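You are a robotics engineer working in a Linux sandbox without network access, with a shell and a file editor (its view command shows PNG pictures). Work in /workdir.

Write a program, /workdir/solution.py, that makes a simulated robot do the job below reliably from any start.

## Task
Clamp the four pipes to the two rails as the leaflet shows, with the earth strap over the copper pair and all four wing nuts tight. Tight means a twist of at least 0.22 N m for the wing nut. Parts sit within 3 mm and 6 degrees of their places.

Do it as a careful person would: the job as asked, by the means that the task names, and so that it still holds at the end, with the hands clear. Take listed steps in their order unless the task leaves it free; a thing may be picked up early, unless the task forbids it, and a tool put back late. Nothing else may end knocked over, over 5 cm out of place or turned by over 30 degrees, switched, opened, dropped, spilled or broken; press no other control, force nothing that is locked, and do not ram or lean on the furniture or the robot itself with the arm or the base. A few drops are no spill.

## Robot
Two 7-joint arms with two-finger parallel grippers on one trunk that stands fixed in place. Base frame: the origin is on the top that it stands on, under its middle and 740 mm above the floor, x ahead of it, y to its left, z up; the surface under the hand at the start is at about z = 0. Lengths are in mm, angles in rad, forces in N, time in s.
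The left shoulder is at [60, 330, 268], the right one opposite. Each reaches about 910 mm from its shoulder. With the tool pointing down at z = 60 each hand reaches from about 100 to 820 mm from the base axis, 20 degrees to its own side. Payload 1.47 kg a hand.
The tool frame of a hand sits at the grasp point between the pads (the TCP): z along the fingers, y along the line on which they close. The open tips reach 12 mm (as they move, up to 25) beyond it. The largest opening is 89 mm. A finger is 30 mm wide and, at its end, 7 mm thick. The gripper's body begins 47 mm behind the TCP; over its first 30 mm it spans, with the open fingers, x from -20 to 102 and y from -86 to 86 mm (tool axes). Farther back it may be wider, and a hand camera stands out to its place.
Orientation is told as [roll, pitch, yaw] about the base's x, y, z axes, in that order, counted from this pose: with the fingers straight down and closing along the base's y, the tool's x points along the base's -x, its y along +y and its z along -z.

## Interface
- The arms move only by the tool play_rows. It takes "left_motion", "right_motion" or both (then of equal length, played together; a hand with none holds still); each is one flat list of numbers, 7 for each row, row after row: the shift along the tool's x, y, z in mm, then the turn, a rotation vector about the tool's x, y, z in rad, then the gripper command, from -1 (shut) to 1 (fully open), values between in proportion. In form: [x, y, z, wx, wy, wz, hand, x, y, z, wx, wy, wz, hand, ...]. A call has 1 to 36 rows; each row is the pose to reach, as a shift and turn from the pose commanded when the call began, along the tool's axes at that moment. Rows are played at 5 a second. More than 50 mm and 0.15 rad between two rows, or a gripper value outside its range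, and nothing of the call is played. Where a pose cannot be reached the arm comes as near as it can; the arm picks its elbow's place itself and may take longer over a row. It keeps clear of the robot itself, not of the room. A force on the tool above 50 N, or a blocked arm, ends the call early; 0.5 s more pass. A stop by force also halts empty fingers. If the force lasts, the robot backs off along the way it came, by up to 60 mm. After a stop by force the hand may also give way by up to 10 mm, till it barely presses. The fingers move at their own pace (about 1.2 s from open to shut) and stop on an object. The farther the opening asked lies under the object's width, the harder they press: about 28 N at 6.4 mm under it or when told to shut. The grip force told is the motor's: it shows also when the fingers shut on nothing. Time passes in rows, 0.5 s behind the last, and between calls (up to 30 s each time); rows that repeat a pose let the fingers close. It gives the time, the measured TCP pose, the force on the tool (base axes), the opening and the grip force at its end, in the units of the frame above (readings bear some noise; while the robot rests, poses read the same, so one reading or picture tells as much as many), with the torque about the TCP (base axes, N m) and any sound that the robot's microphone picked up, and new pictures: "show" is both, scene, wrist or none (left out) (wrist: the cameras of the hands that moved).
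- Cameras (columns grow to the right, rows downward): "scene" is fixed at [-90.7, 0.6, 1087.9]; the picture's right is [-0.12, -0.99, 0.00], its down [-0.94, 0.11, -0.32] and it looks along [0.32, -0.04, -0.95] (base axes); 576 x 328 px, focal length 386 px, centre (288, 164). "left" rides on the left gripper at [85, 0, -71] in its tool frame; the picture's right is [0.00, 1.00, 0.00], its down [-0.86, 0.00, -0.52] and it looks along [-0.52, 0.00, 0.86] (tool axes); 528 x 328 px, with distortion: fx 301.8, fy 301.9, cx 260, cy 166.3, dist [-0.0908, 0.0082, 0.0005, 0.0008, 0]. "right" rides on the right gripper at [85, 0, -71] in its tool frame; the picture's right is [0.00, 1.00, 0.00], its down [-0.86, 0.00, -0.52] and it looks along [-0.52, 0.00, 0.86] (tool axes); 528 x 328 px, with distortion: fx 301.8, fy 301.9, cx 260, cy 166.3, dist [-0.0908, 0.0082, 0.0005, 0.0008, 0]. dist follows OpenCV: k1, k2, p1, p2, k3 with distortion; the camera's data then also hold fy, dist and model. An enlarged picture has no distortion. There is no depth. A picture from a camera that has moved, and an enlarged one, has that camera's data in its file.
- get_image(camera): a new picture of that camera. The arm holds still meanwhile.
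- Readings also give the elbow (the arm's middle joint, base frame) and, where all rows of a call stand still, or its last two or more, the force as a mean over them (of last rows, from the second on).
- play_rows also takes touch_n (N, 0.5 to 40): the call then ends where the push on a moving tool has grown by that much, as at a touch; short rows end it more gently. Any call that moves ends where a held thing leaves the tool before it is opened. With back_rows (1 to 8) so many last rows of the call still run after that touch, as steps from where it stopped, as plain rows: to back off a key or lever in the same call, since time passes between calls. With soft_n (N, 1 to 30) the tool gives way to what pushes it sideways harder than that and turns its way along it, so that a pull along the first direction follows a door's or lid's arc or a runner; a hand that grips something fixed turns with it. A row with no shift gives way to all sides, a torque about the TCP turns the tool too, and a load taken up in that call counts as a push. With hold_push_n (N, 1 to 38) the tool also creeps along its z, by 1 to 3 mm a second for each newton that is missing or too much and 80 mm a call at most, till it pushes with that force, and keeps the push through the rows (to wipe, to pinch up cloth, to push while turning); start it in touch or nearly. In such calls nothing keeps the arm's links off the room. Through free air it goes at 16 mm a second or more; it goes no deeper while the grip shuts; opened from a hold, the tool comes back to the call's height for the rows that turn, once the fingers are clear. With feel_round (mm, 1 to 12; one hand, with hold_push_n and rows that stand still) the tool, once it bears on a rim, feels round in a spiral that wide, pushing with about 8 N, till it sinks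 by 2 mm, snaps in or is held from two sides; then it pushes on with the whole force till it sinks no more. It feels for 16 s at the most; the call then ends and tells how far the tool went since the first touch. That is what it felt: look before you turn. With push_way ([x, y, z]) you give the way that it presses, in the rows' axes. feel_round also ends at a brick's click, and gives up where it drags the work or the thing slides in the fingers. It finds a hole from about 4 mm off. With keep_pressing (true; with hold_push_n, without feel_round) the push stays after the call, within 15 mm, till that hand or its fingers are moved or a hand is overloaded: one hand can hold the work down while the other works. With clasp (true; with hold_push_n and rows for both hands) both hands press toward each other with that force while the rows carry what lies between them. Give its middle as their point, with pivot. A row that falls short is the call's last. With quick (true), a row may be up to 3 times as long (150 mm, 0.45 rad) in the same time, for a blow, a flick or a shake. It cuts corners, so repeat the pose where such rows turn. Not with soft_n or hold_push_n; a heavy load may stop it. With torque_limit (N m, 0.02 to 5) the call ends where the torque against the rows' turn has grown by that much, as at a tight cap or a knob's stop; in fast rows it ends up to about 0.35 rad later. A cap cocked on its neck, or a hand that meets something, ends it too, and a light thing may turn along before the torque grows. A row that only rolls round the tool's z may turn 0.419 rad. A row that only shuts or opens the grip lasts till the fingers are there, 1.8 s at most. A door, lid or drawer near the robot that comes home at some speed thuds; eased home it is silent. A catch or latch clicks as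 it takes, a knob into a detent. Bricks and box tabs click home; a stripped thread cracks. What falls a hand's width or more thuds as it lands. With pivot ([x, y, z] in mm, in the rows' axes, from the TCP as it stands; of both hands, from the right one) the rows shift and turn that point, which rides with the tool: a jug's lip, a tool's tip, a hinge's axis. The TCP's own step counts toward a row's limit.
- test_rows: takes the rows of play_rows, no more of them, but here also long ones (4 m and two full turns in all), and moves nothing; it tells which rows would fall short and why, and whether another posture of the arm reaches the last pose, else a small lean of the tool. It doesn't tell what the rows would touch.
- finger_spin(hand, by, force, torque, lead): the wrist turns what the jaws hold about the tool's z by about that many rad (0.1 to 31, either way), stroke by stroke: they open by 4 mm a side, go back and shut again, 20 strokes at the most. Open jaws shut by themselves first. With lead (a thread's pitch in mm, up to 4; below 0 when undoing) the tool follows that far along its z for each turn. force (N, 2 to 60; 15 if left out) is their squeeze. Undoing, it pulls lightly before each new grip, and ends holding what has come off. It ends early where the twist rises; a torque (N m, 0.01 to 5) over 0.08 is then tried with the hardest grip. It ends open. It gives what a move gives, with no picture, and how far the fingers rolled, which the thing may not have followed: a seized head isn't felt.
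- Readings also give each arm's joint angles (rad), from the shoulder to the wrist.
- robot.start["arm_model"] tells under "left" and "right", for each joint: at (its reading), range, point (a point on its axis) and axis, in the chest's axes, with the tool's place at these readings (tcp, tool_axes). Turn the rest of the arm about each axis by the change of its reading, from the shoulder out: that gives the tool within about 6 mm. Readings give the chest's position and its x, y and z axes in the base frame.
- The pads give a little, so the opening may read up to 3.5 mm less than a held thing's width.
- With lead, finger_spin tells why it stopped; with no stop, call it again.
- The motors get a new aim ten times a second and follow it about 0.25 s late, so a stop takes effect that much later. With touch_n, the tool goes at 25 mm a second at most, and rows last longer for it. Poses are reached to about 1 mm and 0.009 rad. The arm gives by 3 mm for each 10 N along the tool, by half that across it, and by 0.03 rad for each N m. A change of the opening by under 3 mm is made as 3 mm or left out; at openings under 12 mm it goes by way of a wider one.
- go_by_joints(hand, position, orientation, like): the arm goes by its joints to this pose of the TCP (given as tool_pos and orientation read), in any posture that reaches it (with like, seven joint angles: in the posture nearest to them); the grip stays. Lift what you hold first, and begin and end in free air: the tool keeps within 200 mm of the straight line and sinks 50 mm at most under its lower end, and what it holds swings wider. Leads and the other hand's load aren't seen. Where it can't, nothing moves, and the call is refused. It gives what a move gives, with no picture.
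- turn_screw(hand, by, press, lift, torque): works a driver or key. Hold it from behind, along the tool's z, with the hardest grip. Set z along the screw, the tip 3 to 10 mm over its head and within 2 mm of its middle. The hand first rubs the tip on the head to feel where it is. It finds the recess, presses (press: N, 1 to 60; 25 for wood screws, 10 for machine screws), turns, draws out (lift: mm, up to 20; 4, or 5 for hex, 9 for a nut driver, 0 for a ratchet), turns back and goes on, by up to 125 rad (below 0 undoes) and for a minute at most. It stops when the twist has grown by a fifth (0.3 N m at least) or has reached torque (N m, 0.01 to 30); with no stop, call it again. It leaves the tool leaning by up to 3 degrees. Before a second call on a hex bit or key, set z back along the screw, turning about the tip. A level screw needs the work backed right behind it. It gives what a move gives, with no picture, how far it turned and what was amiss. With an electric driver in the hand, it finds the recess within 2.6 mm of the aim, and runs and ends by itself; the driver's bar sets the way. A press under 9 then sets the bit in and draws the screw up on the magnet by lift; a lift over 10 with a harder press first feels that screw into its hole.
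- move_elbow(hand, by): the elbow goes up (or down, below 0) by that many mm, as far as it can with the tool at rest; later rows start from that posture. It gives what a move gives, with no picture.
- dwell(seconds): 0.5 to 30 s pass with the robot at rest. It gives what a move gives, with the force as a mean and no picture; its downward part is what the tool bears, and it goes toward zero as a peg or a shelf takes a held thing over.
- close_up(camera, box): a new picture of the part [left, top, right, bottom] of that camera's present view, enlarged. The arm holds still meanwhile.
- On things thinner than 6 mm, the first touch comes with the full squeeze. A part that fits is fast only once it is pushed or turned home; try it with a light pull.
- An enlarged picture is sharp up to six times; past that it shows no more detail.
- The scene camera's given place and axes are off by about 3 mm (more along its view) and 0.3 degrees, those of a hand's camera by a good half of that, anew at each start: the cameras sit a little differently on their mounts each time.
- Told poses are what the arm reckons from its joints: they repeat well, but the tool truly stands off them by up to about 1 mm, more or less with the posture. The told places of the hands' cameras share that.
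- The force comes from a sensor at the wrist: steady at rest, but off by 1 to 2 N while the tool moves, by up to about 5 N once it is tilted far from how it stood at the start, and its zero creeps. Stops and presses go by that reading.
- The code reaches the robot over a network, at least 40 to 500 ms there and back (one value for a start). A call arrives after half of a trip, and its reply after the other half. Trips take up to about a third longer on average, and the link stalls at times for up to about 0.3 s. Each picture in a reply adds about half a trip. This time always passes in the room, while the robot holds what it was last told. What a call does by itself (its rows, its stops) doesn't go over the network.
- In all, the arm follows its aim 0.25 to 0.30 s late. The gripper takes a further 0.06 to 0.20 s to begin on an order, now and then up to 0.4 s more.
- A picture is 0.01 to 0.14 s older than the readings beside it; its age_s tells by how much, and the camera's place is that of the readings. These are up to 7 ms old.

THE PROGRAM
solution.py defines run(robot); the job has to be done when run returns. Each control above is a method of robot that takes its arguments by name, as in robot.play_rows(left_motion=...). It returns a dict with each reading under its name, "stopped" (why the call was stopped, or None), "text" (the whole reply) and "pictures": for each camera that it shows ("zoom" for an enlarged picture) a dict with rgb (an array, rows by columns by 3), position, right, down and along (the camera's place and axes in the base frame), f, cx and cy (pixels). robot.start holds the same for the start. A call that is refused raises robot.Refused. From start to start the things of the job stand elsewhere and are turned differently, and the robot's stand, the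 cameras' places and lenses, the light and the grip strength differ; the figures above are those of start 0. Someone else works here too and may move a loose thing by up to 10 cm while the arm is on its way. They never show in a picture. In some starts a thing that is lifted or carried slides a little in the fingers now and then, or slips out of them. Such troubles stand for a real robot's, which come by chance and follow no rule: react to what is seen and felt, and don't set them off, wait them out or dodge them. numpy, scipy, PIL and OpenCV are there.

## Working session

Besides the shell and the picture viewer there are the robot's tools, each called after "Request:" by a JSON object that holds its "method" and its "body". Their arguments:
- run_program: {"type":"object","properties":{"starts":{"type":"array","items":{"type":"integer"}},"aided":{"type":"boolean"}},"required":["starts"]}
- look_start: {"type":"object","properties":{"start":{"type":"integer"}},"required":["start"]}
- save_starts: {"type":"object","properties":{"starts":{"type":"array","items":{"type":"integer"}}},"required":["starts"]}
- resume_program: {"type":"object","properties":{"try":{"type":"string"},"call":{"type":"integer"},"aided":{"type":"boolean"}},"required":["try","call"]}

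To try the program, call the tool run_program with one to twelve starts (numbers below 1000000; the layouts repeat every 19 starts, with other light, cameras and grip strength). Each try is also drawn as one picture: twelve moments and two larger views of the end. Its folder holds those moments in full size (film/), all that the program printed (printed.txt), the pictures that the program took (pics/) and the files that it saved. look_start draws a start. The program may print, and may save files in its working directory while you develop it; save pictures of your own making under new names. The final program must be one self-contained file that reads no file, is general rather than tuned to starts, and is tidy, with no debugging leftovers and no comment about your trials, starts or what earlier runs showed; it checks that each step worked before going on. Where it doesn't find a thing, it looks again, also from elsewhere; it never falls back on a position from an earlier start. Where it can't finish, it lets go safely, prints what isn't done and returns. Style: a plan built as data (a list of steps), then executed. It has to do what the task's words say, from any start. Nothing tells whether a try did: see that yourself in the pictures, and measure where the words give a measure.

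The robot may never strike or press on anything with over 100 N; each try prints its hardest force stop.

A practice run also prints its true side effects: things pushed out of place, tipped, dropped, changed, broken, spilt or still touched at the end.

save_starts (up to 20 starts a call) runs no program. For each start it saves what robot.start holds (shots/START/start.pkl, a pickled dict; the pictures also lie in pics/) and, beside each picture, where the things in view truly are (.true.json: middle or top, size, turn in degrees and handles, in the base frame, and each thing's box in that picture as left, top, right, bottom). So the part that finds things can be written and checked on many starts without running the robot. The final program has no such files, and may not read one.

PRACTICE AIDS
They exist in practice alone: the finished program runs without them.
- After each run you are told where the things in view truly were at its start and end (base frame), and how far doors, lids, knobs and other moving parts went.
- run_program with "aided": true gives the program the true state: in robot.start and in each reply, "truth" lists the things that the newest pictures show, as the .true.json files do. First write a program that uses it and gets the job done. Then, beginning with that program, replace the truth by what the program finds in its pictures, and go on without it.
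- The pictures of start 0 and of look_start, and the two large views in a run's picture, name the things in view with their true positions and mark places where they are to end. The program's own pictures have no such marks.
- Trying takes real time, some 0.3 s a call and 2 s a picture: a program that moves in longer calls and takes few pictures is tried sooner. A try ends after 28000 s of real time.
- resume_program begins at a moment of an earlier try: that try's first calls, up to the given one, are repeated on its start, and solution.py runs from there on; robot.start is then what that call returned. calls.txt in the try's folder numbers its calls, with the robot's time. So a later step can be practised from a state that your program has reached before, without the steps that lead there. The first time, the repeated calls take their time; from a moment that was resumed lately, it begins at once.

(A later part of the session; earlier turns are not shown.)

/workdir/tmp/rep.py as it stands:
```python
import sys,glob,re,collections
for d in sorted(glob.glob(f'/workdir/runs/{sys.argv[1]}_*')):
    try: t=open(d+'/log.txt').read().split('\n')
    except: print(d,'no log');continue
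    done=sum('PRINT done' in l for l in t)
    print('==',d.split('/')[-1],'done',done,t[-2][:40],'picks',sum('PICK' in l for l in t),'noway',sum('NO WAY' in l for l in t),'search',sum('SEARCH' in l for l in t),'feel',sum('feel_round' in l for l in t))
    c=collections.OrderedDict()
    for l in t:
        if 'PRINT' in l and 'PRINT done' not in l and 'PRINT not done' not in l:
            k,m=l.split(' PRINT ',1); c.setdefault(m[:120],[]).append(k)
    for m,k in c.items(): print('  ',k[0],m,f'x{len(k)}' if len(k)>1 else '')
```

```bash
cd /workdir; cat src/h_grasp.py
```

```text
# ---------------------------------------------------------------------------------------------
# Choosing grasps and places to put things down
# ---------------------------------------------------------------------------------------------


@dataclass(eq=False)
class Grip:
    """A way to pinch a part, in the part's axes.

    The finger tips go as far as bite below its top; at least overlap of the pads must bear on it.
    A touchy grip suffers more when the hand leans; slippery is what a lean of over 25 degrees costs besides.
    """
    across: tuple
    width: float
    bite: float
    overlap: float
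    spare: float = 16
    slides: tuple = (0,)
    centre: tuple = None
    cost: float = 0.0
    touchy: float = 1.0
    slippery: float = 0.0

    @property
    def opening(self):
        return min(FULL_OPENING, self.width + self.spare)

    def middle(self, kind):
        return kind.shape.middle if self.centre is None else np.array(self.centre)


def block_grips(kind, bite):
    length, width, height = kind.shape.high - kind.shape.low
    grips = [Grip((0, 1, 0), width, bite, 7, slides=(0, 16, -16)), Grip((0, 0, 1), height, 14, 7)]
    return grips + [Grip((1, 0, 0), length, bite, 7, cost=2.5)] * int(length < 80)


def pipe_grips(radius):
    return [Grip((0, 1, 0), 2 * radius, radius + 6, 5, spare=9, slides=(0, 20, -20))]


WING_FLATS = Grip((0, 1, 0), 4, 9.5, 7, spare=20)
WING_TIPS = Grip((1, 0, 0), 39, 17, 2.5, spare=9, slides=(0, 7, -7), centre=(0, 0, 19.5), touchy=2.7)
FINGER_BACK, FINGER_EDGES = (Grip((0, 1, 0), width, 17, 0, spare=0) for width in (0, 15))
GRIPS = {
    SMALL_SADDLE: block_grips(SMALL_SADDLE, 14), LARGE_SADDLE: block_grips(LARGE_SADDLE, 16),
    SMALL_TOP: block_grips(SMALL_TOP, 9.5), LARGE_TOP: block_grips(LARGE_TOP, 10),
    HOT_PIPE: pipe_grips(11), COLD_PIPE: pipe_grips(11), WASTE_PIPE: pipe_grips(16),
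    STRAP: [Grip((0, 1, 0), 22, 13, 7, slides=(0, 10, -10)), Grip((0, 0, 1), 12, 13, 7, centre=(0, 0, 14))],
    NUT: [WING_FLATS, WING_TIPS, Grip((0, 0, 1), 21, 17, 2, spare=10, slides=(0, 5, -5), cost=10),
          *(Grip((side * 0.66, 0, -0.75), 31.7, 17, 2, 9, (0, 7, -7), (-side * 3.3, 0, 11.2), 6, slippery=14)
            for side in (1, -1))]}
PITCHES, ROLLS = (0, 10, -10, 20, -20, 30, -30, 45, -45), (0, 10, -10, 20, -20, 30, -30)
PUSHERS = [*product([FINGER_BACK], (90, -90), (0, -15)), *product([FINGER_EDGES], (0, 180), (0, 15, 30))]
PUSH_GAP, PUSH_LOSS = 5, 15
LOOK_RAY = np.array([-np.sin(np.radians(25)), 0, np.cos(np.radians(25))])
LOOK_SHIFTS = (0, 0, 0), (-15, 0, 22), (20, 0, 0), (0, 22, 15), (0, -22, 15)


@dataclass(eq=False)
class Grasp:
    """The tool's pose at a part, and either the part's pose in the shut fingers or the way it is pushed."""
    grip: Grip
    tool: np.ndarray
    held: np.ndarray
    cost: float
    push: tuple = (0, 0, 0)
    arm: Arm = None
    posture: np.ndarray = None
    direct: bool = False

    @property
    def before(self):
        return self.tool @ shift(z=-self.grip.bite - 18)

    @property
    def path(self):
        poses = self.arm.aim, self.before, self.tool, shift(*self.push) @ self.tool
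        return [step for start, goal in zip(poses, poses[1:]) for step in self.arm.line(goal, start=start)]


@dataclass(eq=False)
class Load:
    """What a hand holds, with its pose in the tool, which is a guess once it has turned in the fingers."""
    kind: Kind
    place: np.ndarray
    grip: Grip
    known: bool = True


def plain_hold(kind):
    """A part as it lies in the fingers when it was taken upright, from straight above."""
    grip = GRIPS[kind][0]
    return Load(kind, inverse(downward((0, 0, kind.shape.high[2] - grip.bite + tip_length(grip.width)), 0)), grip)


def look_pose(tool, shape, place):
    """A tool pose, turned like the given one, from which the camera has the whole part in view."""
    seen = CAMERA[:3, 3] + max(190, 2.7 * shape.radius) * LOOK_RAY
    return pose(moved(place, shape.middle) - tool[:3, :3] @ seen, tool[:3, :3])


def overlaps(tools, part, grip):
    """How far the pads reach over the part, on the side where it is least; below 0 if they meet a wider piece of it."""
    points = part.kind.shape.points
    outward = (points - grip.middle(part.kind)) @ grip.across
    local = moved(np.linalg.inv(tools) @ part.place, points)
    depths = np.where(np.abs(local[..., 0]) < 14.5, tip_length(grip.width) - local[..., 2], -9)
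    blocked = depths[:, np.abs(outward) > grip.width / 2 + 2].max(1, initial=0) > 4
    return np.where(blocked, -9, np.minimum(*(depths[:, side * outward > grip.width / 2 - 1.2].max(1) for side in (1, -1))))


def pinched(tool, part, grip):
    """The part's pose in the tool, once the pads have turned it square and brought it to the middle."""
    held = inverse(tool) @ part.place
    centre, across = moved(held, grip.middle(part.kind)), held[:3, :3] @ grip.across
    axis = np.cross(across, (0, np.sign(across[1]), 0))
    return nudge(np.r_[centre * (1, 0, 1), unit(axis) * np.arcsin(np.linalg.norm(axis))]) @ shift(*-centre) @ held


def scoops(nut):
    """Level grips across a wing nut in any direction, for narrow places; it turns as the fingers shut."""
    shape = nut.kind.shape
    for bearing in range(0, 180, 12):
        across = turn('z', bearing)[:3, 0] @ nut.place[:3, :3]
        along = (shape.points - shape.middle) @ across
        yield Grip(across, round(np.ptp(along)), 17, 2, 7, (0, 4, -4, 8, -8),
                   shape.middle + across * (along.max() + along.min()) / 2, 16)


def grasps(space, part):
    """The grasps at which the hand has room, whichever arm takes them."""
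    points, found = moved(part.place, part.kind.shape.points), []
    for grip in (*GRIPS[part.kind], *(scoops(part) if part.kind is NUT and part.perched else ())):
        across = part.place[:3, :3] @ grip.across
        slope = np.degrees(np.arcsin(across[2].clip(-1, 1)))
        choices = np.array([choice for choice in product((0, 180), grip.slides, PITCHES, ROLLS)
                            if abs(choice[3] - slope) < 27])
        if not len(choices):
            continue
        frame = shift(*moved(part.place, grip.middle(part.kind))[:2]) @ turn('z', np.degrees(np.arctan2(-across[0], across[1])))
        along = moved(inverse(frame), points)[:, 0]
        tops = {slide: min(points[:, 2].max(), points[np.abs(along - slide) < 14.5, 2].max(initial=0) + 1)
                for slide in grip.slides}
        deep = shift(z=grip.bite / 2 - tip_length(grip.width))
        tools = np.array([frame @ shift(slide, 0, tops[slide] - grip.bite / 2) @ turn('x', roll)
                          @ downward((0, 0, 0), flip, pitch) @ deep for flip, slide, pitch, roll in choices])
        askew = np.abs(choices[:, 3] - (slope - np.clip(slope, -12, 12)))
        costs = grip.cost + np.abs(choices) @ (0, 1 / 14, grip.touchy / 12, grip.touchy / 10) + 0.3 * grip.touchy * askew
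        costs += grip.slippery * (np.hypot(*choices[:, 2:].T) > 25)
        best = np.full(len(choices), np.inf)
        lifts = np.zeros(len(choices))
        for margin, tightness in ((4, 0), (2, 1), (0, 7)):
            lift = np.maximum(0, 0.8 - space.headroom(tools, finger_points(grip.opening, grip.width), margin))
            lifted = np.array([raised(tool, height) for tool, height in zip(tools, lift)])
            overlap = overlaps(lifted, part, grip)
            cost = np.where(overlap >= grip.overlap, costs + tightness + 3 * grip.overlap / overlap.clip(1), np.inf)
            lifts, best = np.where(cost < best, lift, lifts), np.minimum(cost, best)
        for i in np.flatnonzero(np.isfinite(best)):
            tool = raised(tools[i], lifts[i])
            found.append(Grasp(grip, tool, pinched(tool, part, grip), best[i]))
    return found


def awkwardness(space, arms, outlines):
    """A cost for how hard a part is to take from each of these places, given as the corners of the part."""
    middles = outlines.mean(1)
    cramped = sum(cost * (space.ground(outlines, margin).max(1) > height)
                  for margin, height, cost in ((8, 0, 4), (18, 0, 3), (30, 20, 3), (60, 40, 3)))
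    radii = np.min([[arm.radius(middle) for middle in middles] for arm in arms], 0)
    return (cramped + np.interp(radii, (70, 88, 100, 150, 200, 260, 560, 700), (80, 26, 16, 7, 3, 0, 0, 6))
            + np.interp(middles[:, 0], (0, 120), (8, 0)))


def push_cost(part):
    """The least that it costs to push a part and then to take it."""
    return 8 if part.place[2, 2] > 0.9 else 13 if part.kind is NUT else 21


def pushers(height):
    """Ways to set the fingers against a part of this height that lies ahead along x; with their grips and costs."""
    for (grip, flip, ahead), aside in product(PUSHERS, range(-45, 46, 15)):
        axes = turn('y', ahead) @ turn('x', aside) @ downward((0, 0, 0), flip)
        x, y, z = moved(axes, finger_points(grip.width, grip.width)).T
        front, side = x[z < z.min() + height + 3].max(), y[z < z.min() + 7].mean()
        for off in (0, 6, -6) if not aside else (0, -4 * np.sign(aside)):
            cost = (ahead / 17) ** 2 + abs(aside) / 10 + abs(off) / 2
            yield grip, shift(-PUSH_GAP - front, off - side, 1.5 - z.min()) @ axes, cost


def pushes(space, arms, part):
    """Strokes of the fingers that slide a part along the table to where it is easier to take."""
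    corners = moved(part.place, part.kind.shape.points[::2])
    bottom, height = corners[:, 2].min(), np.ptp(corners[:, 2])
    lengths, settings, found = np.arange(0, 191, 10), list(pushers(height)), []
    for bearing in heading(part.place) + np.arange(0, 360, 15):
        frame = shift(*part.middle[:2]) @ turn('z', bearing)
        slides = lengths[:, None] * frame[:3, 0]
        sunk = (space.ground(corners + slides[:, None]) > corners[:, 2] + 1).mean(1)
        free = np.cumprod((sunk < sunk[0] + 0.02) & (slides[:, 0] >= min(0, NEAR_EDGE - part.middle[0]))) > 0
        awkward = awkwardness(space, arms, corners + np.maximum(0, lengths - PUSH_LOSS)[:, None, None] * frame[:3, 0])
        drifts = np.minimum(20, 0.4 * lengths)[:, None] * frame[:3, 1]
        astray = np.max([awkwardness(space, arms, corners + (slides + side * drifts)[:, None]) for side in (1, -1)], 0)
        costs = (push_cost(part) + awkward + 10 * (awkward > awkward[0] - 3) + lengths / 150
                 + np.maximum.accumulate((astray - awkward[0]).clip(0)) / 4)
        costs = np.where(lengths < 40, np.inf, costs)[free]
        rear = frame @ shift(moved(inverse(frame), corners)[:, 0].min(), 0, bottom)
        for grip, setting, cost in settings if np.isfinite(costs).any() else ():
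            tool, tips = rear @ setting, finger_points(grip.width, grip.width)
            if space.headroom(tool, tips, 2) < 1.5 - 0.3 * height:
                continue
            path = np.array([shift(*slide) @ tool for slide in slides[free]])
            lifts = np.maximum.accumulate(np.maximum(0, 1.5 - space.headroom(path, tips, 2)))
            able = (lifts < 0.3 * height) & (space.headroom(path, body_points(grip.width), 6) > 3)
            totals = np.where(np.cumprod(able), costs + lifts / 2 + cost, np.inf)
            found += [Grasp(grip, raised(tool, lifts[i]), None, totals[i], slides[i] + PUSH_GAP * frame[:3, 0])
                      for i in {totals[:count].argmin() for count in (6, 11, 20)} if np.isfinite(totals[i])]
    return found


def strain(arm, joints, opening):
    """A cost for postures that are far folded or stretched, near the end of the wrist's roll, or near a column."""
    wrists = moved(arm.chain.forward(joints)[0], [(0, 0, -WRIST_LENGTH)])[:, 0]
    radii = np.linalg.norm(wrists[:, :2] - arm.chain.shoulder[:2], axis=1)
    return (np.interp(radii, (190, 260, 560, 700), (1.5, 0, 0, 2)) + np.interp(abs(joints[:, 6]), (1.6, 3), (0, 1))
            + np.interp(self_gaps(arm.chain, joints, opening), (-3, 6, 40), (3, 1, 0)) + 2 * abs(turned_over(joints)))


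def within_reach(arm, space, part, options):
    """Those of the grasps that this arm can look at and come to, with the arm's strain in their cost."""
    kept = []
    for grip in {option.grip for option in options}:
        some = [option for option in options if option.grip is grip]
        tools = np.array([option.tool for option in some])
        looks = np.array([look_pose(tool, part.kind.shape, part.place) for tool in tools])
        joints, able = space.reach(arm, tools, grip.opening, 0, 0.5)
        for back in (12, 30, 55):
            able &= space.fits_hand(tools @ shift(z=-back), grip.opening, 0, 0.5)
        if some[0].held is None:
            ends = np.array([shift(*option.push) @ option.tool for option in some])
            able[able] = space.reach(arm, ends[able], grip.opening, 0, 0.5, joints[able])[1]
        costs = strain(arm, joints, grip.opening) + [option.cost for option in some]
        for offset in LOOK_SHIFTS:
            seen = able.copy()
            seen[able] = space.reach(arm, looks[able] @ shift(*offset), grip.opening, 6, 8, joints[able])[1]
            kept += [replace(some[i], arm=arm, posture=joints[i], cost=costs[i] + 2 * any(offset)) for i in np.flatnonzero(seen)]
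            able &= ~seen
    return kept


def righting(kind, place):
    """Turns in which a part may be put down, with a cost for how far from upright it then lies.

    A part that is let go tipped falls over by itself.
    """
    def either_way(axis, angle, cost):
        return [(turn(axis, side * angle), cost) for side in (1, -1)]

    as_it_is = pose(axes=settled(kind, place)[:3, :3])
    if kind is NUT:
        upright = [way for tip in (0, 24, 28, 32, 36, 40) for way in either_way('x', tip, max(0, tip - 30) / 5)]
        return [*upright, *either_way('x', 100, 8), (as_it_is, 12)]
    ways = [(np.eye(4), 0), (as_it_is, 16)]
    if kind is STRAP:
        ways += [way for tip, cost in ((30, 2), (34, 3), (38, 4), (126, 9)) for way in either_way('x', tip, cost)]
    elif kind not in PIPES and abs(place[2, 0]) < 0.7:
        ways += either_way('y', 90, 8)
    return ways


def set_down_pose(load, rest):
    """The tool's pose when the load is over the origin, in this turn and as low as the hand can open; and its height."""
    place, grip = rest @ shift(*-load.kind.shape.middle), load.grip
    tool = raised(place, -moved(place, load.kind.shape.corners)[:, 2].min()) @ inverse(load.place)
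    height = max(0, 3 - moved(tool, body_points(grip.opening))[:, 2].min(),
                 -0.5 - moved(tool, finger_points(grip.opening, grip.width))[:, 2].min())
    return raised(tool, height), height


def ways_down(load, place):
    """Tool poses that put a load, which was taken in this pose, on the table at the origin; the cheapest first."""
    ways = [(cost, *set_down_pose(load, rest)) for rest, cost in righting(load.kind, place)]
    ways = [(cost + height / 4 + max(0, lean(tool) - 45) / 30, tool) for cost, tool, height in ways
            if lean(tool) < 73 and height <= (0 if load.kind is NUT and cost < 8 else 15)]
    return sorted(ways, key=lambda way: way[0])


def set_down_poses(arm, space, tool, user):
    """That tool pose at free spots which the user arm reaches well, the best first."""
    load = arm.load
    spots = lattice((160, 560), span(720, arm.chain.shoulder[1]), (0, 0), 40)
    spots = spots[(space.ground(spots, load.kind.shape.radius + 36) == 0) & (np.abs(spots[:, 1]) < 1000)]
    costs = np.array([np.interp(user.radius(spot), (150, 300, 520, 700), (9, 0, 0, 4))
                      + np.interp(arm.radius(spot), (150, 300, 520, 700), (5, 0, 0, 2))
                      + np.interp(spot[0], (160, 320), (3, 0))
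                      + np.linalg.norm(spot - arm.aim[:3, 3]) / 400 for spot in spots])
    best = np.argsort(costs)[:30]
    tools = np.array([shift(*spots[i]) @ turn('z', yaw) @ tool for i in best for yaw in range(0, 360, 30)])
    joints, able = space.reach(arm, [raised(tool, 6) for tool in tools], load.grip.opening, 12, 3)
    costs = np.repeat(costs[best], 12) + strain(arm, joints, load.grip.opening) + np.abs(joints - arm.joints).sum(1) / 7
    costs += np.interp(np.abs(joints[:, 6]), (0.4, 0.7), (1, 0))
    return [tools[i] for i in np.argsort(costs) if able[i]]
```

Request:
{"method": "run_program", "body": {"starts": [246,247,248,249,250,251,252,253,254,255]}}

```text
start 246: the program ran to its end; ended at 1858 s after 1000 calls; force stops 0; side effects: none; picture: runs/075_start246/film.png
truly, at the start (base frame, mm): small clamp saddle middle [80.0, -181.0, 11.0], turned -139.0 degrees; small clamp top middle [367.0, -466.0, 11.0], turned 119.0 degrees; hot copper pipe middle [340.0, 3.0, 17.0], turned -90.0 degrees; small clamp saddle middle [212.0, -173.0, 11.0], turned 66.0 degrees; small clamp top middle [483.0, -655.0, 11.0], turned -87.0 degrees; cold copper pipe middle [340.0, 53.0, 17.0], turned -90.0 degrees; large clamp saddle middle [273.0, -531.0, 14.0], turned 104.0 degrees; large clamp top middle [522.0, -549.0, 13.0], turned 97.0 degrees; waste pipe middle [340.0, 108.0, 22.0], turned -90.0 degrees; large clamp saddle middle [226.0, -406.0, 14.0], turned -45.0 degrees; large clamp top middle [365.0, -604.0, 13.0], turned 153.0 degrees; waste pipe middle [340.0, 169.0, 22.0], turned -90.0 degrees; earth strap middle [74.0, 149.0, 10.0], turned 106.0 degrees; wing nut middle [194.0, -90.0, 7.0], turned -22.0 degrees; wing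 nut middle [267.0, -44.0, 7.0], turned 169.0 degrees; wing nut middle [36.0, -464.0, 7.0], turned 143.0 degrees
truly, at the end (base frame, mm): small clamp saddle middle [404.0, -148.0, 32.0], turned 90.0 degrees; small clamp top middle [404.0, -148.0, 54.0], turned -90.0 degrees; hot copper pipe middle [339.0, -127.0, 43.0], turned -90.0 degrees; small clamp saddle middle [276.0, -148.0, 32.0], turned 90.0 degrees; small clamp top middle [274.0, -148.0, 53.0], turned 90.0 degrees; cold copper pipe middle [340.0, -169.0, 43.0], turned -90.0 degrees; large clamp saddle middle [275.0, -266.0, 35.0], turned -90.0 degrees; large clamp top middle [274.0, -266.0, 61.0], turned -90.0 degrees; waste pipe middle [341.0, -240.0, 48.0], turned -90.0 degrees; large clamp saddle middle [405.0, -266.0, 35.0], turned -90.0 degrees; large clamp top middle [404.0, -266.0, 61.0], turned -90.0 degrees; waste pipe middle [340.0, -292.0, 48.0], turned -90.0 degrees; earth strap middle [339.0, -149.0, 74.0], turned -179.0 degrees; wing nut middle [275.0, -148.0, 77.0], turned 171.0 degrees; wing nut middle [405.0, -148.0, 77.0], turned 110.0 degrees; wing nut middle [275.0, -266.0, 84.0], turned 87.0 degrees
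end 1858.2 1000

start 247: the program ran to its end; ended at 1593 s after 960 calls; force stops 0; side effects: none; picture: runs/075_start247/film.png
truly, at the start (base frame, mm): small clamp top middle [332.0, -246.0, 11.0], turned 52.0 degrees; hot copper pipe middle [340.0, 203.0, 17.0], turned -90.0 degrees; small clamp saddle middle [230.0, -254.0, 11.0], turned 99.0 degrees; small clamp top middle [41.0, -119.0, 11.0], turned 77.0 degrees; cold copper pipe middle [340.0, 253.0, 17.0], turned -90.0 degrees; large clamp saddle middle [177.0, -467.0, 14.0], turned 122.0 degrees; large clamp top middle [374.0, -441.0, 13.0], turned -74.0 degrees; waste pipe middle [340.0, 308.0, 22.0], turned -90.0 degrees; large clamp saddle middle [248.0, -374.0, 14.0], turned -88.0 degrees; large clamp top middle [442.0, -229.0, 13.0], turned 57.0 degrees; waste pipe middle [340.0, 369.0, 22.0], turned -90.0 degrees; wing nut middle [421.0, 158.0, 7.0], turned -168.0 degrees; wing nut middle [451.0, 27.0, 7.0], turned 34.0 degrees; leaflet middle [630.0, 4.0, 133.0], turned -80.0 degrees; lock bolt middle [278.0, -714.0, 32.0], turned -90.0 degrees; rail plug middle [390.0, -737.0, 23.0], turned -90.0 degrees
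truly, at the end (base frame, mm): small clamp saddle middle [275.0, 53.0, 32.0], turned -90.0 degrees; small clamp top middle [275.0, 53.0, 54.0], turned 90.0 degrees; hot copper pipe middle [339.0, 74.0, 43.0], turned -90.0 degrees; small clamp saddle middle [405.0, 53.0, 32.0], turned 90.0 degrees; small clamp top middle [405.0, 53.0, 53.0], turned -90.0 degrees; cold copper pipe middle [339.0, 32.0, 43.0], turned -90.0 degrees; large clamp top middle [275.0, -66.0, 61.0], turned 90.0 degrees; waste pipe middle [339.0, -92.0, 48.0], turned -90.0 degrees; large clamp saddle middle [405.0, -66.0, 35.0], turned 90.0 degrees; large clamp top middle [405.0, -66.0, 61.0], turned 90.0 degrees; waste pipe middle [339.0, -40.0, 48.0], turned -90.0 degrees; earth strap middle [341.0, 52.0, 74.0], turned 0.0 degrees; wing nut middle [275.0, 52.0, 77.0], turned 99.0 degrees; wing nut middle [275.0, -66.0, 84.0], turned -95.0 degrees; wing nut middle [405.0, 52.0, 77.0], turned -19.0 degrees; wing nut middle [405.0, -66.0, 84.0], turned 62.0 degrees
end 1592.9 960

start 248: the program ran to its end; ended at 1634 s after 953 calls; force stops 0; side effects: none; picture: runs/075_start248/film.png
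truly, at the start (base frame, mm): small clamp saddle middle [116.0, 172.0, 11.0], turned 14.0 degrees; small clamp top middle [116.0, 45.0, 11.0], turned 92.0 degrees; hot copper pipe middle [340.0, 403.0, 17.0], turned -90.0 degrees; small clamp saddle middle [86.0, -111.0, 11.0], turned 77.0 degrees; small clamp top middle [469.0, -119.0, 11.0], turned 47.0 degrees; cold copper pipe middle [340.0, 453.0, 17.0], turned -90.0 degrees; large clamp saddle middle [383.0, -41.0, 14.0], turned 112.0 degrees; large clamp top middle [564.0, -143.0, 13.0], turned -96.0 degrees; waste pipe middle [340.0, 508.0, 22.0], turned -90.0 degrees; large clamp saddle middle [452.0, -278.0, 14.0], turned 135.0 degrees; large clamp top middle [253.0, -107.0, 13.0], turned 117.0 degrees; waste pipe middle [340.0, 569.0, 22.0], turned -90.0 degrees; earth strap middle [143.0, 450.0, 10.0], turned 166.0 degrees; wing nut middle [186.0, 579.0, 7.0], turned 67.0 degrees; wing nut middle [185.0, 103.0, 7.0], turned -147.0 degrees; leaflet middle [633.0, 221.0, 133.0], turned -80.0 degrees
truly, at the end (base frame, mm): small clamp saddle middle [405.0, 252.0, 32.0], turned 90.0 degrees; small clamp top middle [276.0, 252.0, 53.0], turned 90.0 degrees; hot copper pipe middle [340.0, 273.0, 43.0], turned -90.0 degrees; small clamp saddle middle [275.0, 252.0, 32.0], turned 90.0 degrees; small clamp top middle [406.0, 253.0, 54.0], turned 90.0 degrees; cold copper pipe middle [340.0, 231.0, 43.0], turned -90.0 degrees; large clamp saddle middle [405.0, 134.0, 35.0], turned 90.0 degrees; large clamp top middle [274.0, 135.0, 61.0], turned -90.0 degrees; waste pipe middle [339.0, 108.0, 48.0], turned -90.0 degrees; large clamp saddle middle [275.0, 135.0, 35.0], turned -90.0 degrees; large clamp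 top middle [405.0, 134.0, 61.0], turned 90.0 degrees; waste pipe middle [339.0, 160.0, 48.0], turned -90.0 degrees; earth strap middle [340.0, 251.0, 74.0], turned -179.0 degrees; wing nut middle [405.0, 252.0, 77.0], turned 110.0 degrees; wing nut middle [405.0, 134.0, 84.0], turned 44.0 degrees; wing nut middle [275.0, 252.0, 77.0], turned -169.0 degrees
end 1633.9 944

start 249: the program ran to its end; ended at 1401 s after 827 calls; force stops 0; side effects: none; picture: runs/075_start249/film.png
truly, at the start (base frame, mm): small clamp saddle middle [153.0, 9.0, 11.0], turned 77.0 degrees; small clamp top middle [540.0, -45.0, 11.0], turned -38.0 degrees; hot copper pipe middle [340.0, 403.0, 17.0], turned -90.0 degrees; small clamp saddle middle [219.0, -183.0, 11.0], turned -22.0 degrees; small clamp top middle [286.0, -32.0, 11.0], turned 51.0 degrees; cold copper pipe middle [340.0, 453.0, 17.0], turned -90.0 degrees; large clamp saddle middle [441.0, -56.0, 14.0], turned 108.0 degrees; large clamp top middle [610.0, -132.0, 13.0], turned -8.0 degrees; waste pipe middle [340.0, 508.0, 22.0], turned -90.0 degrees; large clamp saddle middle [309.0, -302.0, 14.0], turned -31.0 degrees; large clamp top middle [426.0, -242.0, 13.0], turned 120.0 degrees; waste pipe middle [340.0, 569.0, 22.0], turned -90.0 degrees; wing nut middle [170.0, 112.0, 7.0], turned 152.0 degrees; wing nut middle [109.0, 167.0, 7.0], turned 28.0 degrees; wing nut middle [191.0, 257.0, 7.0], turned -173.0 degrees; wing nut middle [212.0, 16.0, 7.0], turned -67.0 degrees
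truly, at the end (base frame, mm): small clamp saddle middle [405.0, 252.0, 32.0], turned 90.0 degrees; small clamp top middle [404.0, 252.0, 54.0], turned -90.0 degrees; hot copper pipe middle [340.0, 273.0, 43.0], turned -90.0 degrees; small clamp saddle middle [275.0, 252.0, 32.0], turned -90.0 degrees; small clamp top middle [274.0, 252.0, 54.0], turned 90.0 degrees; cold copper pipe middle [339.0, 231.0, 43.0], turned -90.0 degrees; large clamp saddle middle [275.0, 134.0, 35.0], turned 90.0 degrees; large clamp top middle [406.0, 134.0, 61.0], turned 90.0 degrees; waste pipe middle [340.0, 160.0, 48.0], turned -90.0 degrees; large clamp saddle middle [405.0, 134.0, 35.0], turned 90.0 degrees; large clamp top middle [276.0, 134.0, 61.0], turned -90.0 degrees; waste pipe middle [339.0, 108.0, 48.0], turned -90.0 degrees; earth strap middle [339.0, 253.0, 74.0], turned -180.0 degrees; wing nut middle [405.0, 252.0, 77.0], turned -43.0 degrees; wing nut middle [405.0, 134.0, 84.0], turned 77.0 degrees; wing nut middle [275.0, 252.0, 77.0], turned -39.0 degrees
end 1400.9 817

start 250: the program ran to its end; ended at 1641 s after 897 calls; force stops 0; side effects: none; picture: runs/075_start250/film.png
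truly, at the start (base frame, mm): small clamp saddle middle [361.0, -427.0, 11.0], turned -91.0 degrees; small clamp top middle [106.0, -33.0, 11.0], turned 27.0 degrees; hot copper pipe middle [340.0, 203.0, 17.0], turned -90.0 degrees; small clamp saddle middle [178.0, -170.0, 11.0], turned -100.0 degrees; small clamp top middle [474.0, -243.0, 11.0], turned -82.0 degrees; cold copper pipe middle [340.0, 253.0, 17.0], turned -90.0 degrees; large clamp saddle middle [208.0, -319.0, 14.0], turned 15.0 degrees; large clamp top middle [543.0, -322.0, 13.0], turned -77.0 degrees; waste pipe middle [340.0, 308.0, 22.0], turned -90.0 degrees; large clamp saddle middle [179.0, -456.0, 14.0], turned 165.0 degrees; large clamp top middle [439.0, -400.0, 13.0], turned 132.0 degrees; waste pipe middle [340.0, 369.0, 22.0], turned -90.0 degrees; earth strap middle [72.0, 144.0, 10.0], turned -104.0 degrees; wing nut middle [309.0, 151.0, 7.0], turned -65.0 degrees; wing nut middle [444.0, 159.0, 7.0], turned 16.0 degrees; wing nut middle [473.0, -126.0, 7.0], turned 43.0 degrees
truly, at the end (base frame, mm): small clamp saddle middle [275.0, 52.0, 32.0], turned 90.0 degrees; small clamp top middle [275.0, 52.0, 53.0], turned 90.0 degrees; hot copper pipe middle [339.0, 73.0, 43.0], turned -90.0 degrees; small clamp saddle middle [405.0, 52.0, 32.0], turned -90.0 degrees; small clamp top middle [406.0, 53.0, 54.0], turned -90.0 degrees; cold copper pipe middle [339.0, 31.0, 43.0], turned -90.0 degrees; large clamp saddle middle [275.0, -65.0, 35.0], turned -90.0 degrees; large clamp top middle [404.0, -66.0, 61.0], turned 90.0 degrees; waste pipe middle [339.0, -92.0, 48.0], turned -90.0 degrees; large clamp saddle middle [405.0, -66.0, 35.0], turned -90.0 degrees; large clamp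 top middle [275.0, -65.0, 61.0], turned -90.0 degrees; waste pipe middle [339.0, -40.0, 48.0], turned -90.0 degrees; earth strap middle [340.0, 51.0, 74.0], turned -180.0 degrees; wing nut middle [405.0, -66.0, 84.0], turned -103.0 degrees; wing nut middle [275.0, 52.0, 77.0], turned 180.0 degrees; wing nut middle [275.0, -66.0, 84.0], turned -96.0 degrees
end 1641.2 892

start 251: the program ran to its end; ended at 1625 s after 911 calls; force stops 0; side effects: none; picture: runs/075_start251/film.png
truly, at the start (base frame, mm): small clamp saddle middle [86.0, 109.0, 11.0], turned 176.0 degrees; small clamp top middle [244.0, -19.0, 11.0], turned 97.0 degrees; hot copper pipe middle [340.0, 403.0, 17.0], turned -90.0 degrees; small clamp top middle [186.0, -203.0, 11.0], turned -86.0 degrees; cold copper pipe middle [340.0, 453.0, 17.0], turned -90.0 degrees; large clamp saddle middle [140.0, -26.0, 14.0], turned -99.0 degrees; large clamp top middle [403.0, -200.0, 13.0], turned -85.0 degrees; waste pipe middle [340.0, 508.0, 22.0], turned -90.0 degrees; large clamp saddle middle [334.0, -250.0, 14.0], turned -114.0 degrees; large clamp top middle [527.0, -92.0, 13.0], turned -22.0 degrees; waste pipe middle [340.0, 569.0, 22.0], turned -90.0 degrees; earth strap middle [99.0, 559.0, 10.0], turned -8.0 degrees; wing nut middle [174.0, 133.0, 7.0], turned 62.0 degrees; wing nut middle [189.0, 449.0, 7.0], turned -67.0 degrees; wing nut middle [468.0, 254.0, 7.0], turned 159.0 degrees; wing nut middle [76.0, 222.0, 7.0], turned 93.0 degrees
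truly, at the end (base frame, mm): small clamp saddle middle [275.0, 251.0, 32.0], turned 90.0 degrees; small clamp top middle [274.0, 252.0, 54.0], turned 90.0 degrees; hot copper pipe middle [339.0, 273.0, 43.0], turned -90.0 degrees; small clamp saddle middle [405.0, 252.0, 32.0], turned -90.0 degrees; small clamp top middle [405.0, 252.0, 53.0], turned -90.0 degrees; cold copper pipe middle [340.0, 231.0, 43.0], turned -90.0 degrees; large clamp saddle middle [405.0, 134.0, 35.0], turned -90.0 degrees; large clamp top middle [405.0, 134.0, 61.0], turned -90.0 degrees; waste pipe middle [340.0, 108.0, 48.0], turned -90.0 degrees; large clamp saddle middle [276.0, 134.0, 35.0], turned -90.0 degrees; large clamp top middle [276.0, 134.0, 61.0], turned 90.0 degrees; waste pipe middle [339.0, 160.0, 48.0], turned -90.0 degrees; earth strap middle [339.0, 253.0, 74.0], turned 0.0 degrees; wing nut middle [405.0, 252.0, 77.0], turned -151.0 degrees; wing nut middle [275.0, 134.0, 84.0], turned 81.0 degrees; wing nut middle [275.0, 252.0, 77.0], turned 138.0 degrees
end 1625.0 910

start 252: the program ran to its end; ended at 1614 s after 954 calls; force stops 0; side effects: none; picture: runs/075_start252/film.png
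truly, at the start (base frame, mm): small clamp saddle middle [94.0, 88.0, 11.0], turned 179.0 degrees; small clamp top middle [143.0, -33.0, 11.0], turned -49.0 degrees; hot copper pipe middle [340.0, 303.0, 17.0], turned -90.0 degrees; small clamp saddle middle [238.0, -129.0, 11.0], turned -36.0 degrees; small clamp top middle [614.0, -203.0, 11.0], turned -65.0 degrees; cold copper pipe middle [340.0, 353.0, 17.0], turned -90.0 degrees; large clamp saddle middle [103.0, -153.0, 14.0], turned -60.0 degrees; large clamp top middle [380.0, -107.0, 13.0], turned 170.0 degrees; waste pipe middle [340.0, 408.0, 22.0], turned -90.0 degrees; large clamp saddle middle [251.0, -381.0, 14.0], turned -97.0 degrees; large clamp top middle [407.0, -324.0, 13.0], turned 108.0 degrees; waste pipe middle [340.0, 469.0, 22.0], turned -90.0 degrees; earth strap middle [150.0, 248.0, 10.0], turned -4.0 degrees; wing nut middle [35.0, 176.0, 7.0], turned -54.0 degrees; wing nut middle [135.0, 175.0, 7.0], turned 30.0 degrees; wing nut middle [447.0, 4.0, 7.0], turned -2.0 degrees
truly, at the end (base frame, mm): small clamp saddle middle [406.0, 152.0, 32.0], turned -90.0 degrees; small clamp top middle [276.0, 152.0, 53.0], turned -90.0 degrees; hot copper pipe middle [340.0, 173.0, 43.0], turned -90.0 degrees; small clamp saddle middle [275.0, 152.0, 32.0], turned 90.0 degrees; small clamp top middle [406.0, 153.0, 54.0], turned 91.0 degrees; cold copper pipe middle [341.0, 131.0, 43.0], turned -90.0 degrees; large clamp saddle middle [275.0, 35.0, 35.0], turned -90.0 degrees; large clamp top middle [275.0, 35.0, 61.0], turned -90.0 degrees; waste pipe middle [338.0, 61.0, 48.0], turned -90.0 degrees; large clamp saddle middle [405.0, 35.0, 35.0], turned -90.0 degrees; large clamp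 top middle [405.0, 35.0, 61.0], turned -90.0 degrees; waste pipe middle [340.0, 9.0, 48.0], turned -90.0 degrees; earth strap middle [339.0, 152.0, 74.0], turned -179.0 degrees; wing nut middle [405.0, 34.0, 84.0], turned -147.0 degrees; wing nut middle [275.0, 34.0, 84.0], turned 83.0 degrees; wing nut middle [405.0, 152.0, 77.0], turned 123.0 degrees
end 1613.4 948

start 253: the program ran to its end; ended at 2225 s after 1233 calls; force stops 0; side effects: none; picture: runs/075_start253/film.png
truly, at the start (base frame, mm): small clamp saddle middle [363.0, -620.0, 11.0], turned 82.0 degrees; small clamp top middle [241.0, -729.0, 11.0], turned -28.0 degrees; hot copper pipe middle [290.0, -47.0, 17.0], turned -90.0 degrees; small clamp saddle middle [389.0, -518.0, 11.0], turned 95.0 degrees; small clamp top middle [62.0, -457.0, 11.0], turned 32.0 degrees; cold copper pipe middle [290.0, 3.0, 17.0], turned -90.0 degrees; large clamp saddle middle [41.0, -680.0, 14.0], turned -102.0 degrees; large clamp top middle [212.0, -565.0, 13.0], turned -123.0 degrees; waste pipe middle [290.0, 58.0, 22.0], turned -90.0 degrees; large clamp saddle middle [485.0, -520.0, 14.0], turned -168.0 degrees; large clamp top middle [487.0, -668.0, 13.0], turned 62.0 degrees; waste pipe middle [290.0, 119.0, 22.0], turned -90.0 degrees; earth strap middle [160.0, -255.0, 10.0], turned 92.0 degrees; wing nut middle [153.0, -144.0, 7.0], turned -10.0 degrees; wing nut middle [404.0, -253.0, 6.0], turned 178.0 degrees; wing nut middle [136.0, -16.0, 7.0], turned 125.0 degrees
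truly, at the end (base frame, mm): small clamp saddle middle [355.0, -198.0, 32.0], turned -90.0 degrees; small clamp top middle [224.0, -199.0, 53.0], turned 90.0 degrees; hot copper pipe middle [289.0, -177.0, 43.0], turned -90.0 degrees; small clamp saddle middle [225.0, -199.0, 32.0], turned -90.0 degrees; small clamp top middle [355.0, -198.0, 54.0], turned 90.0 degrees; cold copper pipe middle [290.0, -219.0, 43.0], turned -90.0 degrees; large clamp saddle middle [225.0, -316.0, 35.0], turned -90.0 degrees; large clamp top middle [355.0, -316.0, 61.0], turned 90.0 degrees; waste pipe middle [290.0, -290.0, 48.0], turned -90.0 degrees; large clamp saddle middle [355.0, -316.0, 35.0], turned -90.0 degrees; large clamp top middle [226.0, -316.0, 61.0], turned 90.0 degrees; waste pipe middle [289.0, -342.0, 48.0], turned -90.0 degrees; earth strap middle [289.0, -199.0, 74.0], turned -179.0 degrees; wing nut middle [225.0, -198.0, 77.0], turned 177.0 degrees; wing nut middle [355.0, -316.0, 84.0], turned -105.0 degrees; wing nut middle [355.0, -198.0, 77.0], turned -57.0 degrees
end 2225.2 1188

start 254: the program ran to its end; ended at 1708 s after 938 calls; force stops 0; side effects: none; picture: runs/075_start254/film.png
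truly, at the start (base frame, mm): small clamp saddle middle [112.0, -30.0, 11.0], turned 10.0 degrees; small clamp top middle [395.0, -168.0, 11.0], turned 168.0 degrees; hot copper pipe middle [340.0, 303.0, 17.0], turned -90.0 degrees; small clamp saddle middle [523.0, -280.0, 11.0], turned -125.0 degrees; small clamp top middle [440.0, -98.0, 11.0], turned -151.0 degrees; cold copper pipe middle [340.0, 353.0, 17.0], turned -90.0 degrees; large clamp saddle middle [233.0, -318.0, 14.0], turned -91.0 degrees; large clamp top middle [297.0, -244.0, 13.0], turned 99.0 degrees; waste pipe middle [340.0, 408.0, 22.0], turned -90.0 degrees; large clamp saddle middle [149.0, -141.0, 14.0], turned 99.0 degrees; large clamp top middle [404.0, -266.0, 13.0], turned 23.0 degrees; waste pipe middle [340.0, 469.0, 22.0], turned -90.0 degrees; earth strap middle [171.0, 489.0, 10.0], turned 73.0 degrees; wing nut middle [290.0, -111.0, 7.0], turned 130.0 degrees; wing nut middle [129.0, 39.0, 7.0], turned 33.0 degrees; leaflet middle [623.0, 5.0, 133.0], turned -84.0 degrees
truly, at the end (base frame, mm): small clamp saddle middle [275.0, 152.0, 32.0], turned 90.0 degrees; small clamp top middle [275.0, 152.0, 54.0], turned -90.0 degrees; hot copper pipe middle [340.0, 173.0, 43.0], turned -90.0 degrees; small clamp saddle middle [405.0, 152.0, 32.0], turned 90.0 degrees; small clamp top middle [404.0, 152.0, 53.0], turned 90.0 degrees; cold copper pipe middle [340.0, 131.0, 43.0], turned -90.0 degrees; large clamp saddle middle [406.0, 34.0, 35.0], turned -90.0 degrees; large clamp top middle [405.0, 34.0, 61.0], turned 90.0 degrees; waste pipe middle [339.0, 8.0, 48.0], turned -90.0 degrees; large clamp saddle middle [275.0, 34.0, 35.0], turned 90.0 degrees; large clamp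 top middle [276.0, 34.0, 61.0], turned 90.0 degrees; waste pipe middle [340.0, 60.0, 48.0], turned -90.0 degrees; earth strap middle [339.0, 152.0, 74.0], turned 0.0 degrees; wing nut middle [405.0, 34.0, 84.0], turned -147.0 degrees; wing nut middle [405.0, 152.0, 77.0], turned 33.0 degrees; wing nut middle [275.0, 34.0, 84.0], turned 87.0 degrees
end 1707.9 938

start 255: the program ran to its end; ended at 1206 s after 623 calls; force stops 0; side effects: none; picture: runs/075_start255/film.png
truly, at the start (base frame, mm): small clamp saddle middle [196.0, -202.0, 11.0], turned -94.0 degrees; small clamp top middle [281.0, -536.0, 11.0], turned 137.0 degrees; hot copper pipe middle [340.0, 103.0, 17.0], turned -90.0 degrees; small clamp saddle middle [421.0, -578.0, 11.0], turned 156.0 degrees; small clamp top middle [450.0, -301.0, 11.0], turned -29.0 degrees; cold copper pipe middle [340.0, 153.0, 17.0], turned -90.0 degrees; large clamp saddle middle [219.0, -391.0, 14.0], turned 154.0 degrees; large clamp top middle [327.0, -359.0, 13.0], turned -75.0 degrees; waste pipe middle [340.0, 208.0, 22.0], turned -90.0 degrees; large clamp saddle middle [582.0, -450.0, 14.0], turned 40.0 degrees; large clamp top middle [415.0, -409.0, 13.0], turned -99.0 degrees; waste pipe middle [340.0, 269.0, 22.0], turned -90.0 degrees; earth strap middle [124.0, 112.0, 10.0], turned 136.0 degrees; wing nut middle [153.0, -74.0, 7.0], turned -42.0 degrees; leaflet middle [641.0, -96.0, 133.0], turned -90.0 degrees
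truly, at the end (base frame, mm): small clamp saddle middle [276.0, -49.0, 32.0], turned -90.0 degrees; small clamp top middle [281.0, -536.0, 11.0], turned 137.0 degrees; hot copper pipe middle [340.0, 103.0, 17.0], turned -90.0 degrees; small clamp saddle middle [406.0, -48.0, 32.0], turned -90.0 degrees; small clamp top middle [450.0, -301.0, 11.0], turned -29.0 degrees; cold copper pipe middle [340.0, 153.0, 17.0], turned -90.0 degrees; large clamp saddle middle [276.0, -165.0, 35.0], turned -90.0 degrees; large clamp top middle [327.0, -359.0, 13.0], turned -75.0 degrees; waste pipe middle [340.0, 208.0, 22.0], turned -90.0 degrees; large clamp saddle middle [582.0, -450.0, 14.0], turned 40.0 degrees; large clamp top middle [415.0, -409.0, 13.0], turned -99.0 degrees; waste pipe middle [340.0, 269.0, 22.0], turned -90.0 degrees; earth strap middle [124.0, 112.0, 10.0], turned 136.0 degrees; wing nut middle [93.0, -442.0, 7.0], turned -33.0 degrees; lock bolt middle [212.0, -866.0, 32.0], turned -90.0 degrees; lock bolt middle [212.0, -814.0, 32.0], turned -90.0 degrees
stopped: gave up after 20 attempts
end 1205.6 612
```

```bash
cd /workdir; python3 tmp/rep.py 075; grep -v "test\|   play" runs/075_start255/log.txt | cut -c1-200 | awk -F'[][|]' 'NR<6 || $3>=130' | head -70
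```

```text
== 075_start246 done 23 [1858|1000] END cpu 111.163273898 rss 24 picks 24 noway 0 search 4 feel 0
   [164|98] small saddle on the far rail: the small saddle slipped out of the fingers 
== 075_start247 done 23 [1593|960] END cpu 112.440483455 rss 243 picks 22 noway 0 search 3 feel 1
== 075_start248 done 23 [1634|944] END cpu 121.369469104 rss 241 picks 23 noway 0 search 0 feel 1
== 075_start249 done 23 [1401|817] END cpu 84.605771269 rss 236 picks 21 noway 0 search 0 feel 0
== 075_start250 done 23 [1641|892] END cpu 94.888301436 rss 337 picks 21 noway 0 search 2 feel 0
   [253|164] large saddle on the far rail: the large saddle isn't where it was seen 
== 075_start251 done 23 [1625|910] END cpu 98.452551538 rss 242 picks 22 noway 0 search 1 feel 0
== 075_start252 done 23 [1613|948] END cpu 93.855681335 rss 240 picks 22 noway 0 search 3 feel 1
   [245|173] large saddle on the far rail: the large saddle slipped out of the fingers 
== 075_start253 done 23 [2225|1188] END cpu 131.013194659 rss 35 picks 27 noway 1 search 6 feel 2
   [362|214] room beside the plate: the wing nut slipped out of the fingers x2
   [1263|714] wing nut on the far small top: the wing nut slipped out of the fingers 
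   [1950|1066] wing nut on the far large top: the wing nut slipped out of the fingers 
== 075_start254 done 23 [1708|938] END cpu 101.609125028 rss 260 picks 24 noway 0 search 1 feel 1
   [296|191] large saddle on the far rail: the large saddle doesn't sit right 
   [1499|854] wing nut on the far large top: the wing nut slipped out of the fingers 
== 075_start255 done 3 [1206|612] END cpu 240.193456513 rss 422 picks 4 noway 0 search 4 feel 0
   [114|68] small saddle on the near rail: the small saddle slipped out of the fingers 
   [1193|611] large saddle on the far rail: no large saddle is to be had x20
   [1193|611] stopped: gave up after 20 attempts 
[56|45] cal right [ 0.4 -1.8  1.3  0.1  0.  -0. ] [ 340.9 -109.5    0.6] b-0 l180
[79|56] cal left [-0.3  0.2 -1.5 -0.  -0.   0. ] [ 340.3 -109.9    0.5] b-0 l180
[79|56] survey cold pipe [340. 153.] 0.96; earth strap [124. 112.] 0.84; hot pipe [340. 104.] 0.86; large saddle [ 220. -389.] 0.91; large top [ 328. -357.] 0.93; large top [ 416. -409.] 0.85; small s
[107|63] inspect small saddle [ 421.6 -578.9   11.3] moved [ 0.1 -0.7  0.2] q1.00 up1.00 
[109|65] PICK small saddle right w 30.0 [ 421.6 -578.9   33.1] b-24 l0 cost 1.5 direct
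[193|130]   lowered over 3.3 (from 64.3) [-0.2 -0.5]
[194|132]   load [-0.  -0.   0.1 -0.  -0.1 -0. ] borne 0.92 w30.0 
[194|132]   seated 1.3 [-0.2 -0.3  0.5]
[198|137]   confirm [-0.1  0.4  0.9 -0.  -0.2 -0.1] 0.96 
[198|137] PRINT done: small saddle on the far rail
[203|141] inspect large saddle [ 220.5 -391.5   13.6] moved [ 0.2 -2.   0.1] q0.96 up1.00 
[205|143] PICK large saddle right w 30.0 [ 223.2 -392.7   35.9] b-26 l10 cost 3.3 direct
[209|147]   load [ 0.5  0.3  1.1 -0.1  0.1 -0.2] borne 0.99 w30.0 
[214|154]   stud [0.8 0.  0. ] 0.70
[216|157]   stud [0.2 0.4 0. ] 0.70
[216|158]   load [ 0.1 -0.1 -0.2 -0.1  0.2 -0. ] borne 0.97 w30.0 
[222|160]   lowered over 3.5 (from 72.7) [-0.1 -0.1]
[224|161]   seated 1.4 [ 0.4 -0.1  0.8]
[227|166]   confirm [-0.3  0.2  0.2 -0.1 -0.2  0.1] 0.95 
[227|166] PRINT done: large saddle on the near rail
[227|166] SEARCH large saddle [ 340.3 -109.9    0.5] {}
[266|185]   perched large saddle at [-55.  -0.] 4 views: [-66.1 -15.3  42.5] [-0.3  0.2  0.9] q0.44
[287|194]   perched large saddle at [55. -0.] 4 views: [66.3 -8.9 28.7] [-0.   0.4 -0.9] q0.31
[316|206]   perched large saddle at [ 55. 115.] 4 views: [67.9 84.9 42.9] [-0.1 -0.2  1. ] q0.18
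[344|218]   perched large saddle at [ -55. -115.] 4 views: [-63.2 -53.7  55.1] [-0.1 -0.1  1. ] q0.38
[365|227]   perched large saddle at [  55. -115.] 4 views: [ 60.3 -81.3  24.6] [-0.1 -0.1 -1. ] q0.41
[385|236]   perched large saddle at [-55. 115.] 4 views: [-59.3  55.9  51.8] [-0.4 -0.   0.9] q0.16
[452|266]   perched large saddle at [ 242.1 -340.4] 4 views: [ 248.1 -342.    57.2] [-0.5  0.2  0.9] q0.30
[518|296]   perched large saddle at [ 242.6 -339.5] 4 views: [ 247.4 -338.9   52.2] [0.1 0.3 1. ] q0.30
[553|313] found [ 583. -449.] q0.55 u1.0
[553|313] SEARCH large saddle [ 340.3 -109.9    0.5] {}
[598|334]   perched large saddle at [-55.  -0.] 4 views: [-66.7 -15.6  44.5] [-0.3  0.2  0.9] q0.43
[619|343]   perched large saddle at [55. -0.] 4 views: [66.5 -9.  28.5] [ 0.   0.4 -0.9] q0.32
[645|355]   perched large saddle at [ 55. 115.] 4 views: [67.4 85.3 34. ] [-0.1  0.3 -1. ] q0.17
[673|367]   perched large saddle at [ -55. -115.] 4 views: [-60.  -83.4  46.5] [ 0.3 -0.1  1. ] q0.42
[694|376]   perched large saddle at [  55. -115.] 4 views: [ 59.8 -81.3  22.9] [-0.  -0.3 -1. ] q0.41
[713|385]   perched large saddle at [-55. 115.] 4 views: [-67.5  97.4  32.5] [-0.2  0.  -1. ] q0.18
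[776|415]   perched large saddle at [ 242.3 -341. ] 4 views: [ 244.2 -342.9   61. ] [-0.4 -0.  -0.9] q0.30
[840|445]   perched large saddle at [ 243.  -339.5] 4 views: [ 241.7 -343.9   55.3] [0.6 0.1 0.8] q0.33
[873|462] found [ 583. -449.] q0.55 u1.0
[873|462] SEARCH large saddle [ 340.3 -109.9    0.5] {}
[919|483]   perched large saddle at [-55.  -0.] 4 views: [-66.3 -21.   45.5] [-0.3  0.1  1. ] q0.44
[939|492]   perched large saddle at [55. -0.] 4 views: [66.7 -9.3 30.4] [ 0.   0.4 -0.9] q0.31
[968|504]   perched large saddle at [ 55. 115.] 4 views: [62.3 87.6 37. ] [ 0.1 -0.3 -1. ] q0.20
[996|516]   perched large saddle at [ -55. -115.] 4 views: [-62.9 -53.9  54.2] [-0.1 -0.1  1. ] q0.38
[1016|525]   perched large saddle at [  55. -115.] 4 views: [ 60.2 -80.8  19.7] [ 0.  -0.3 -0.9] q0.40
[1034|534]   perched large saddle at [-55. 115.] 4 views: [-63.7  87.6  53.3] [ 0.1 -0.4 -0.9] q0.16
[1098|564]   perched large saddle at [ 242.3 -340.4] 4 views: [ 242.2 -342.8   45.6] [ 0.3 -0.3 -0.9] q0.32
[1160|594]   perched large saddle at [ 242.6 -339.6] 4 views: [ 243.4 -341.8   59.4] [-0.4 -0.2 -0.9] q0.31
[1193|611] found [ 583. -450.] q0.55 u1.0
[1193|611] PRINT large saddle on the far rail: no large saddle is to be had
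[1193|611] PRINT large saddle on the far rail: no large saddle is to be had
[1193|611] PRINT large saddle on the far rail: no large saddle is to be had
[1193|611] PRINT large saddle on the far rail: no large saddle is to be had
[1193|611] PRINT large saddle on the far rail: no large saddle is to be had
[1193|611] PRINT large saddle on the far rail: no large saddle is to be had
[1193|611] PRINT large saddle on the far rail: no large saddle is to be had
[1193|611] PRINT large saddle on the far rail: no large saddle is to be had
[1193|611] PRINT large saddle on the far rail: no large saddle is to be had
[1193|611] PRINT large saddle on the far rail: no large saddle is to be had
[1193|611] PRINT large saddle on the far rail: no large saddle is to be had
[1193|611] PRINT large saddle on the far rail: no large saddle is to be had
[1193|611] PRINT large saddle on the far rail: no large saddle is to be had
[1193|611] PRINT large saddle on the far rail: no large saddle is to be had
[1193|611] PRINT large saddle on the far rail: no large saddle is to be had
[1193|611] PRINT large saddle on the far rail: no large saddle is to be had
[1193|611] PRINT large saddle on the far rail: no large saddle is to be had
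[1193|611] PRINT large saddle on the far rail: no large saddle is to be had
[1193|611] PRINT large saddle on the far rail: no large saddle is to be had
[1193|611] PRINT large saddle on the far rail: no large saddle is to be had
```

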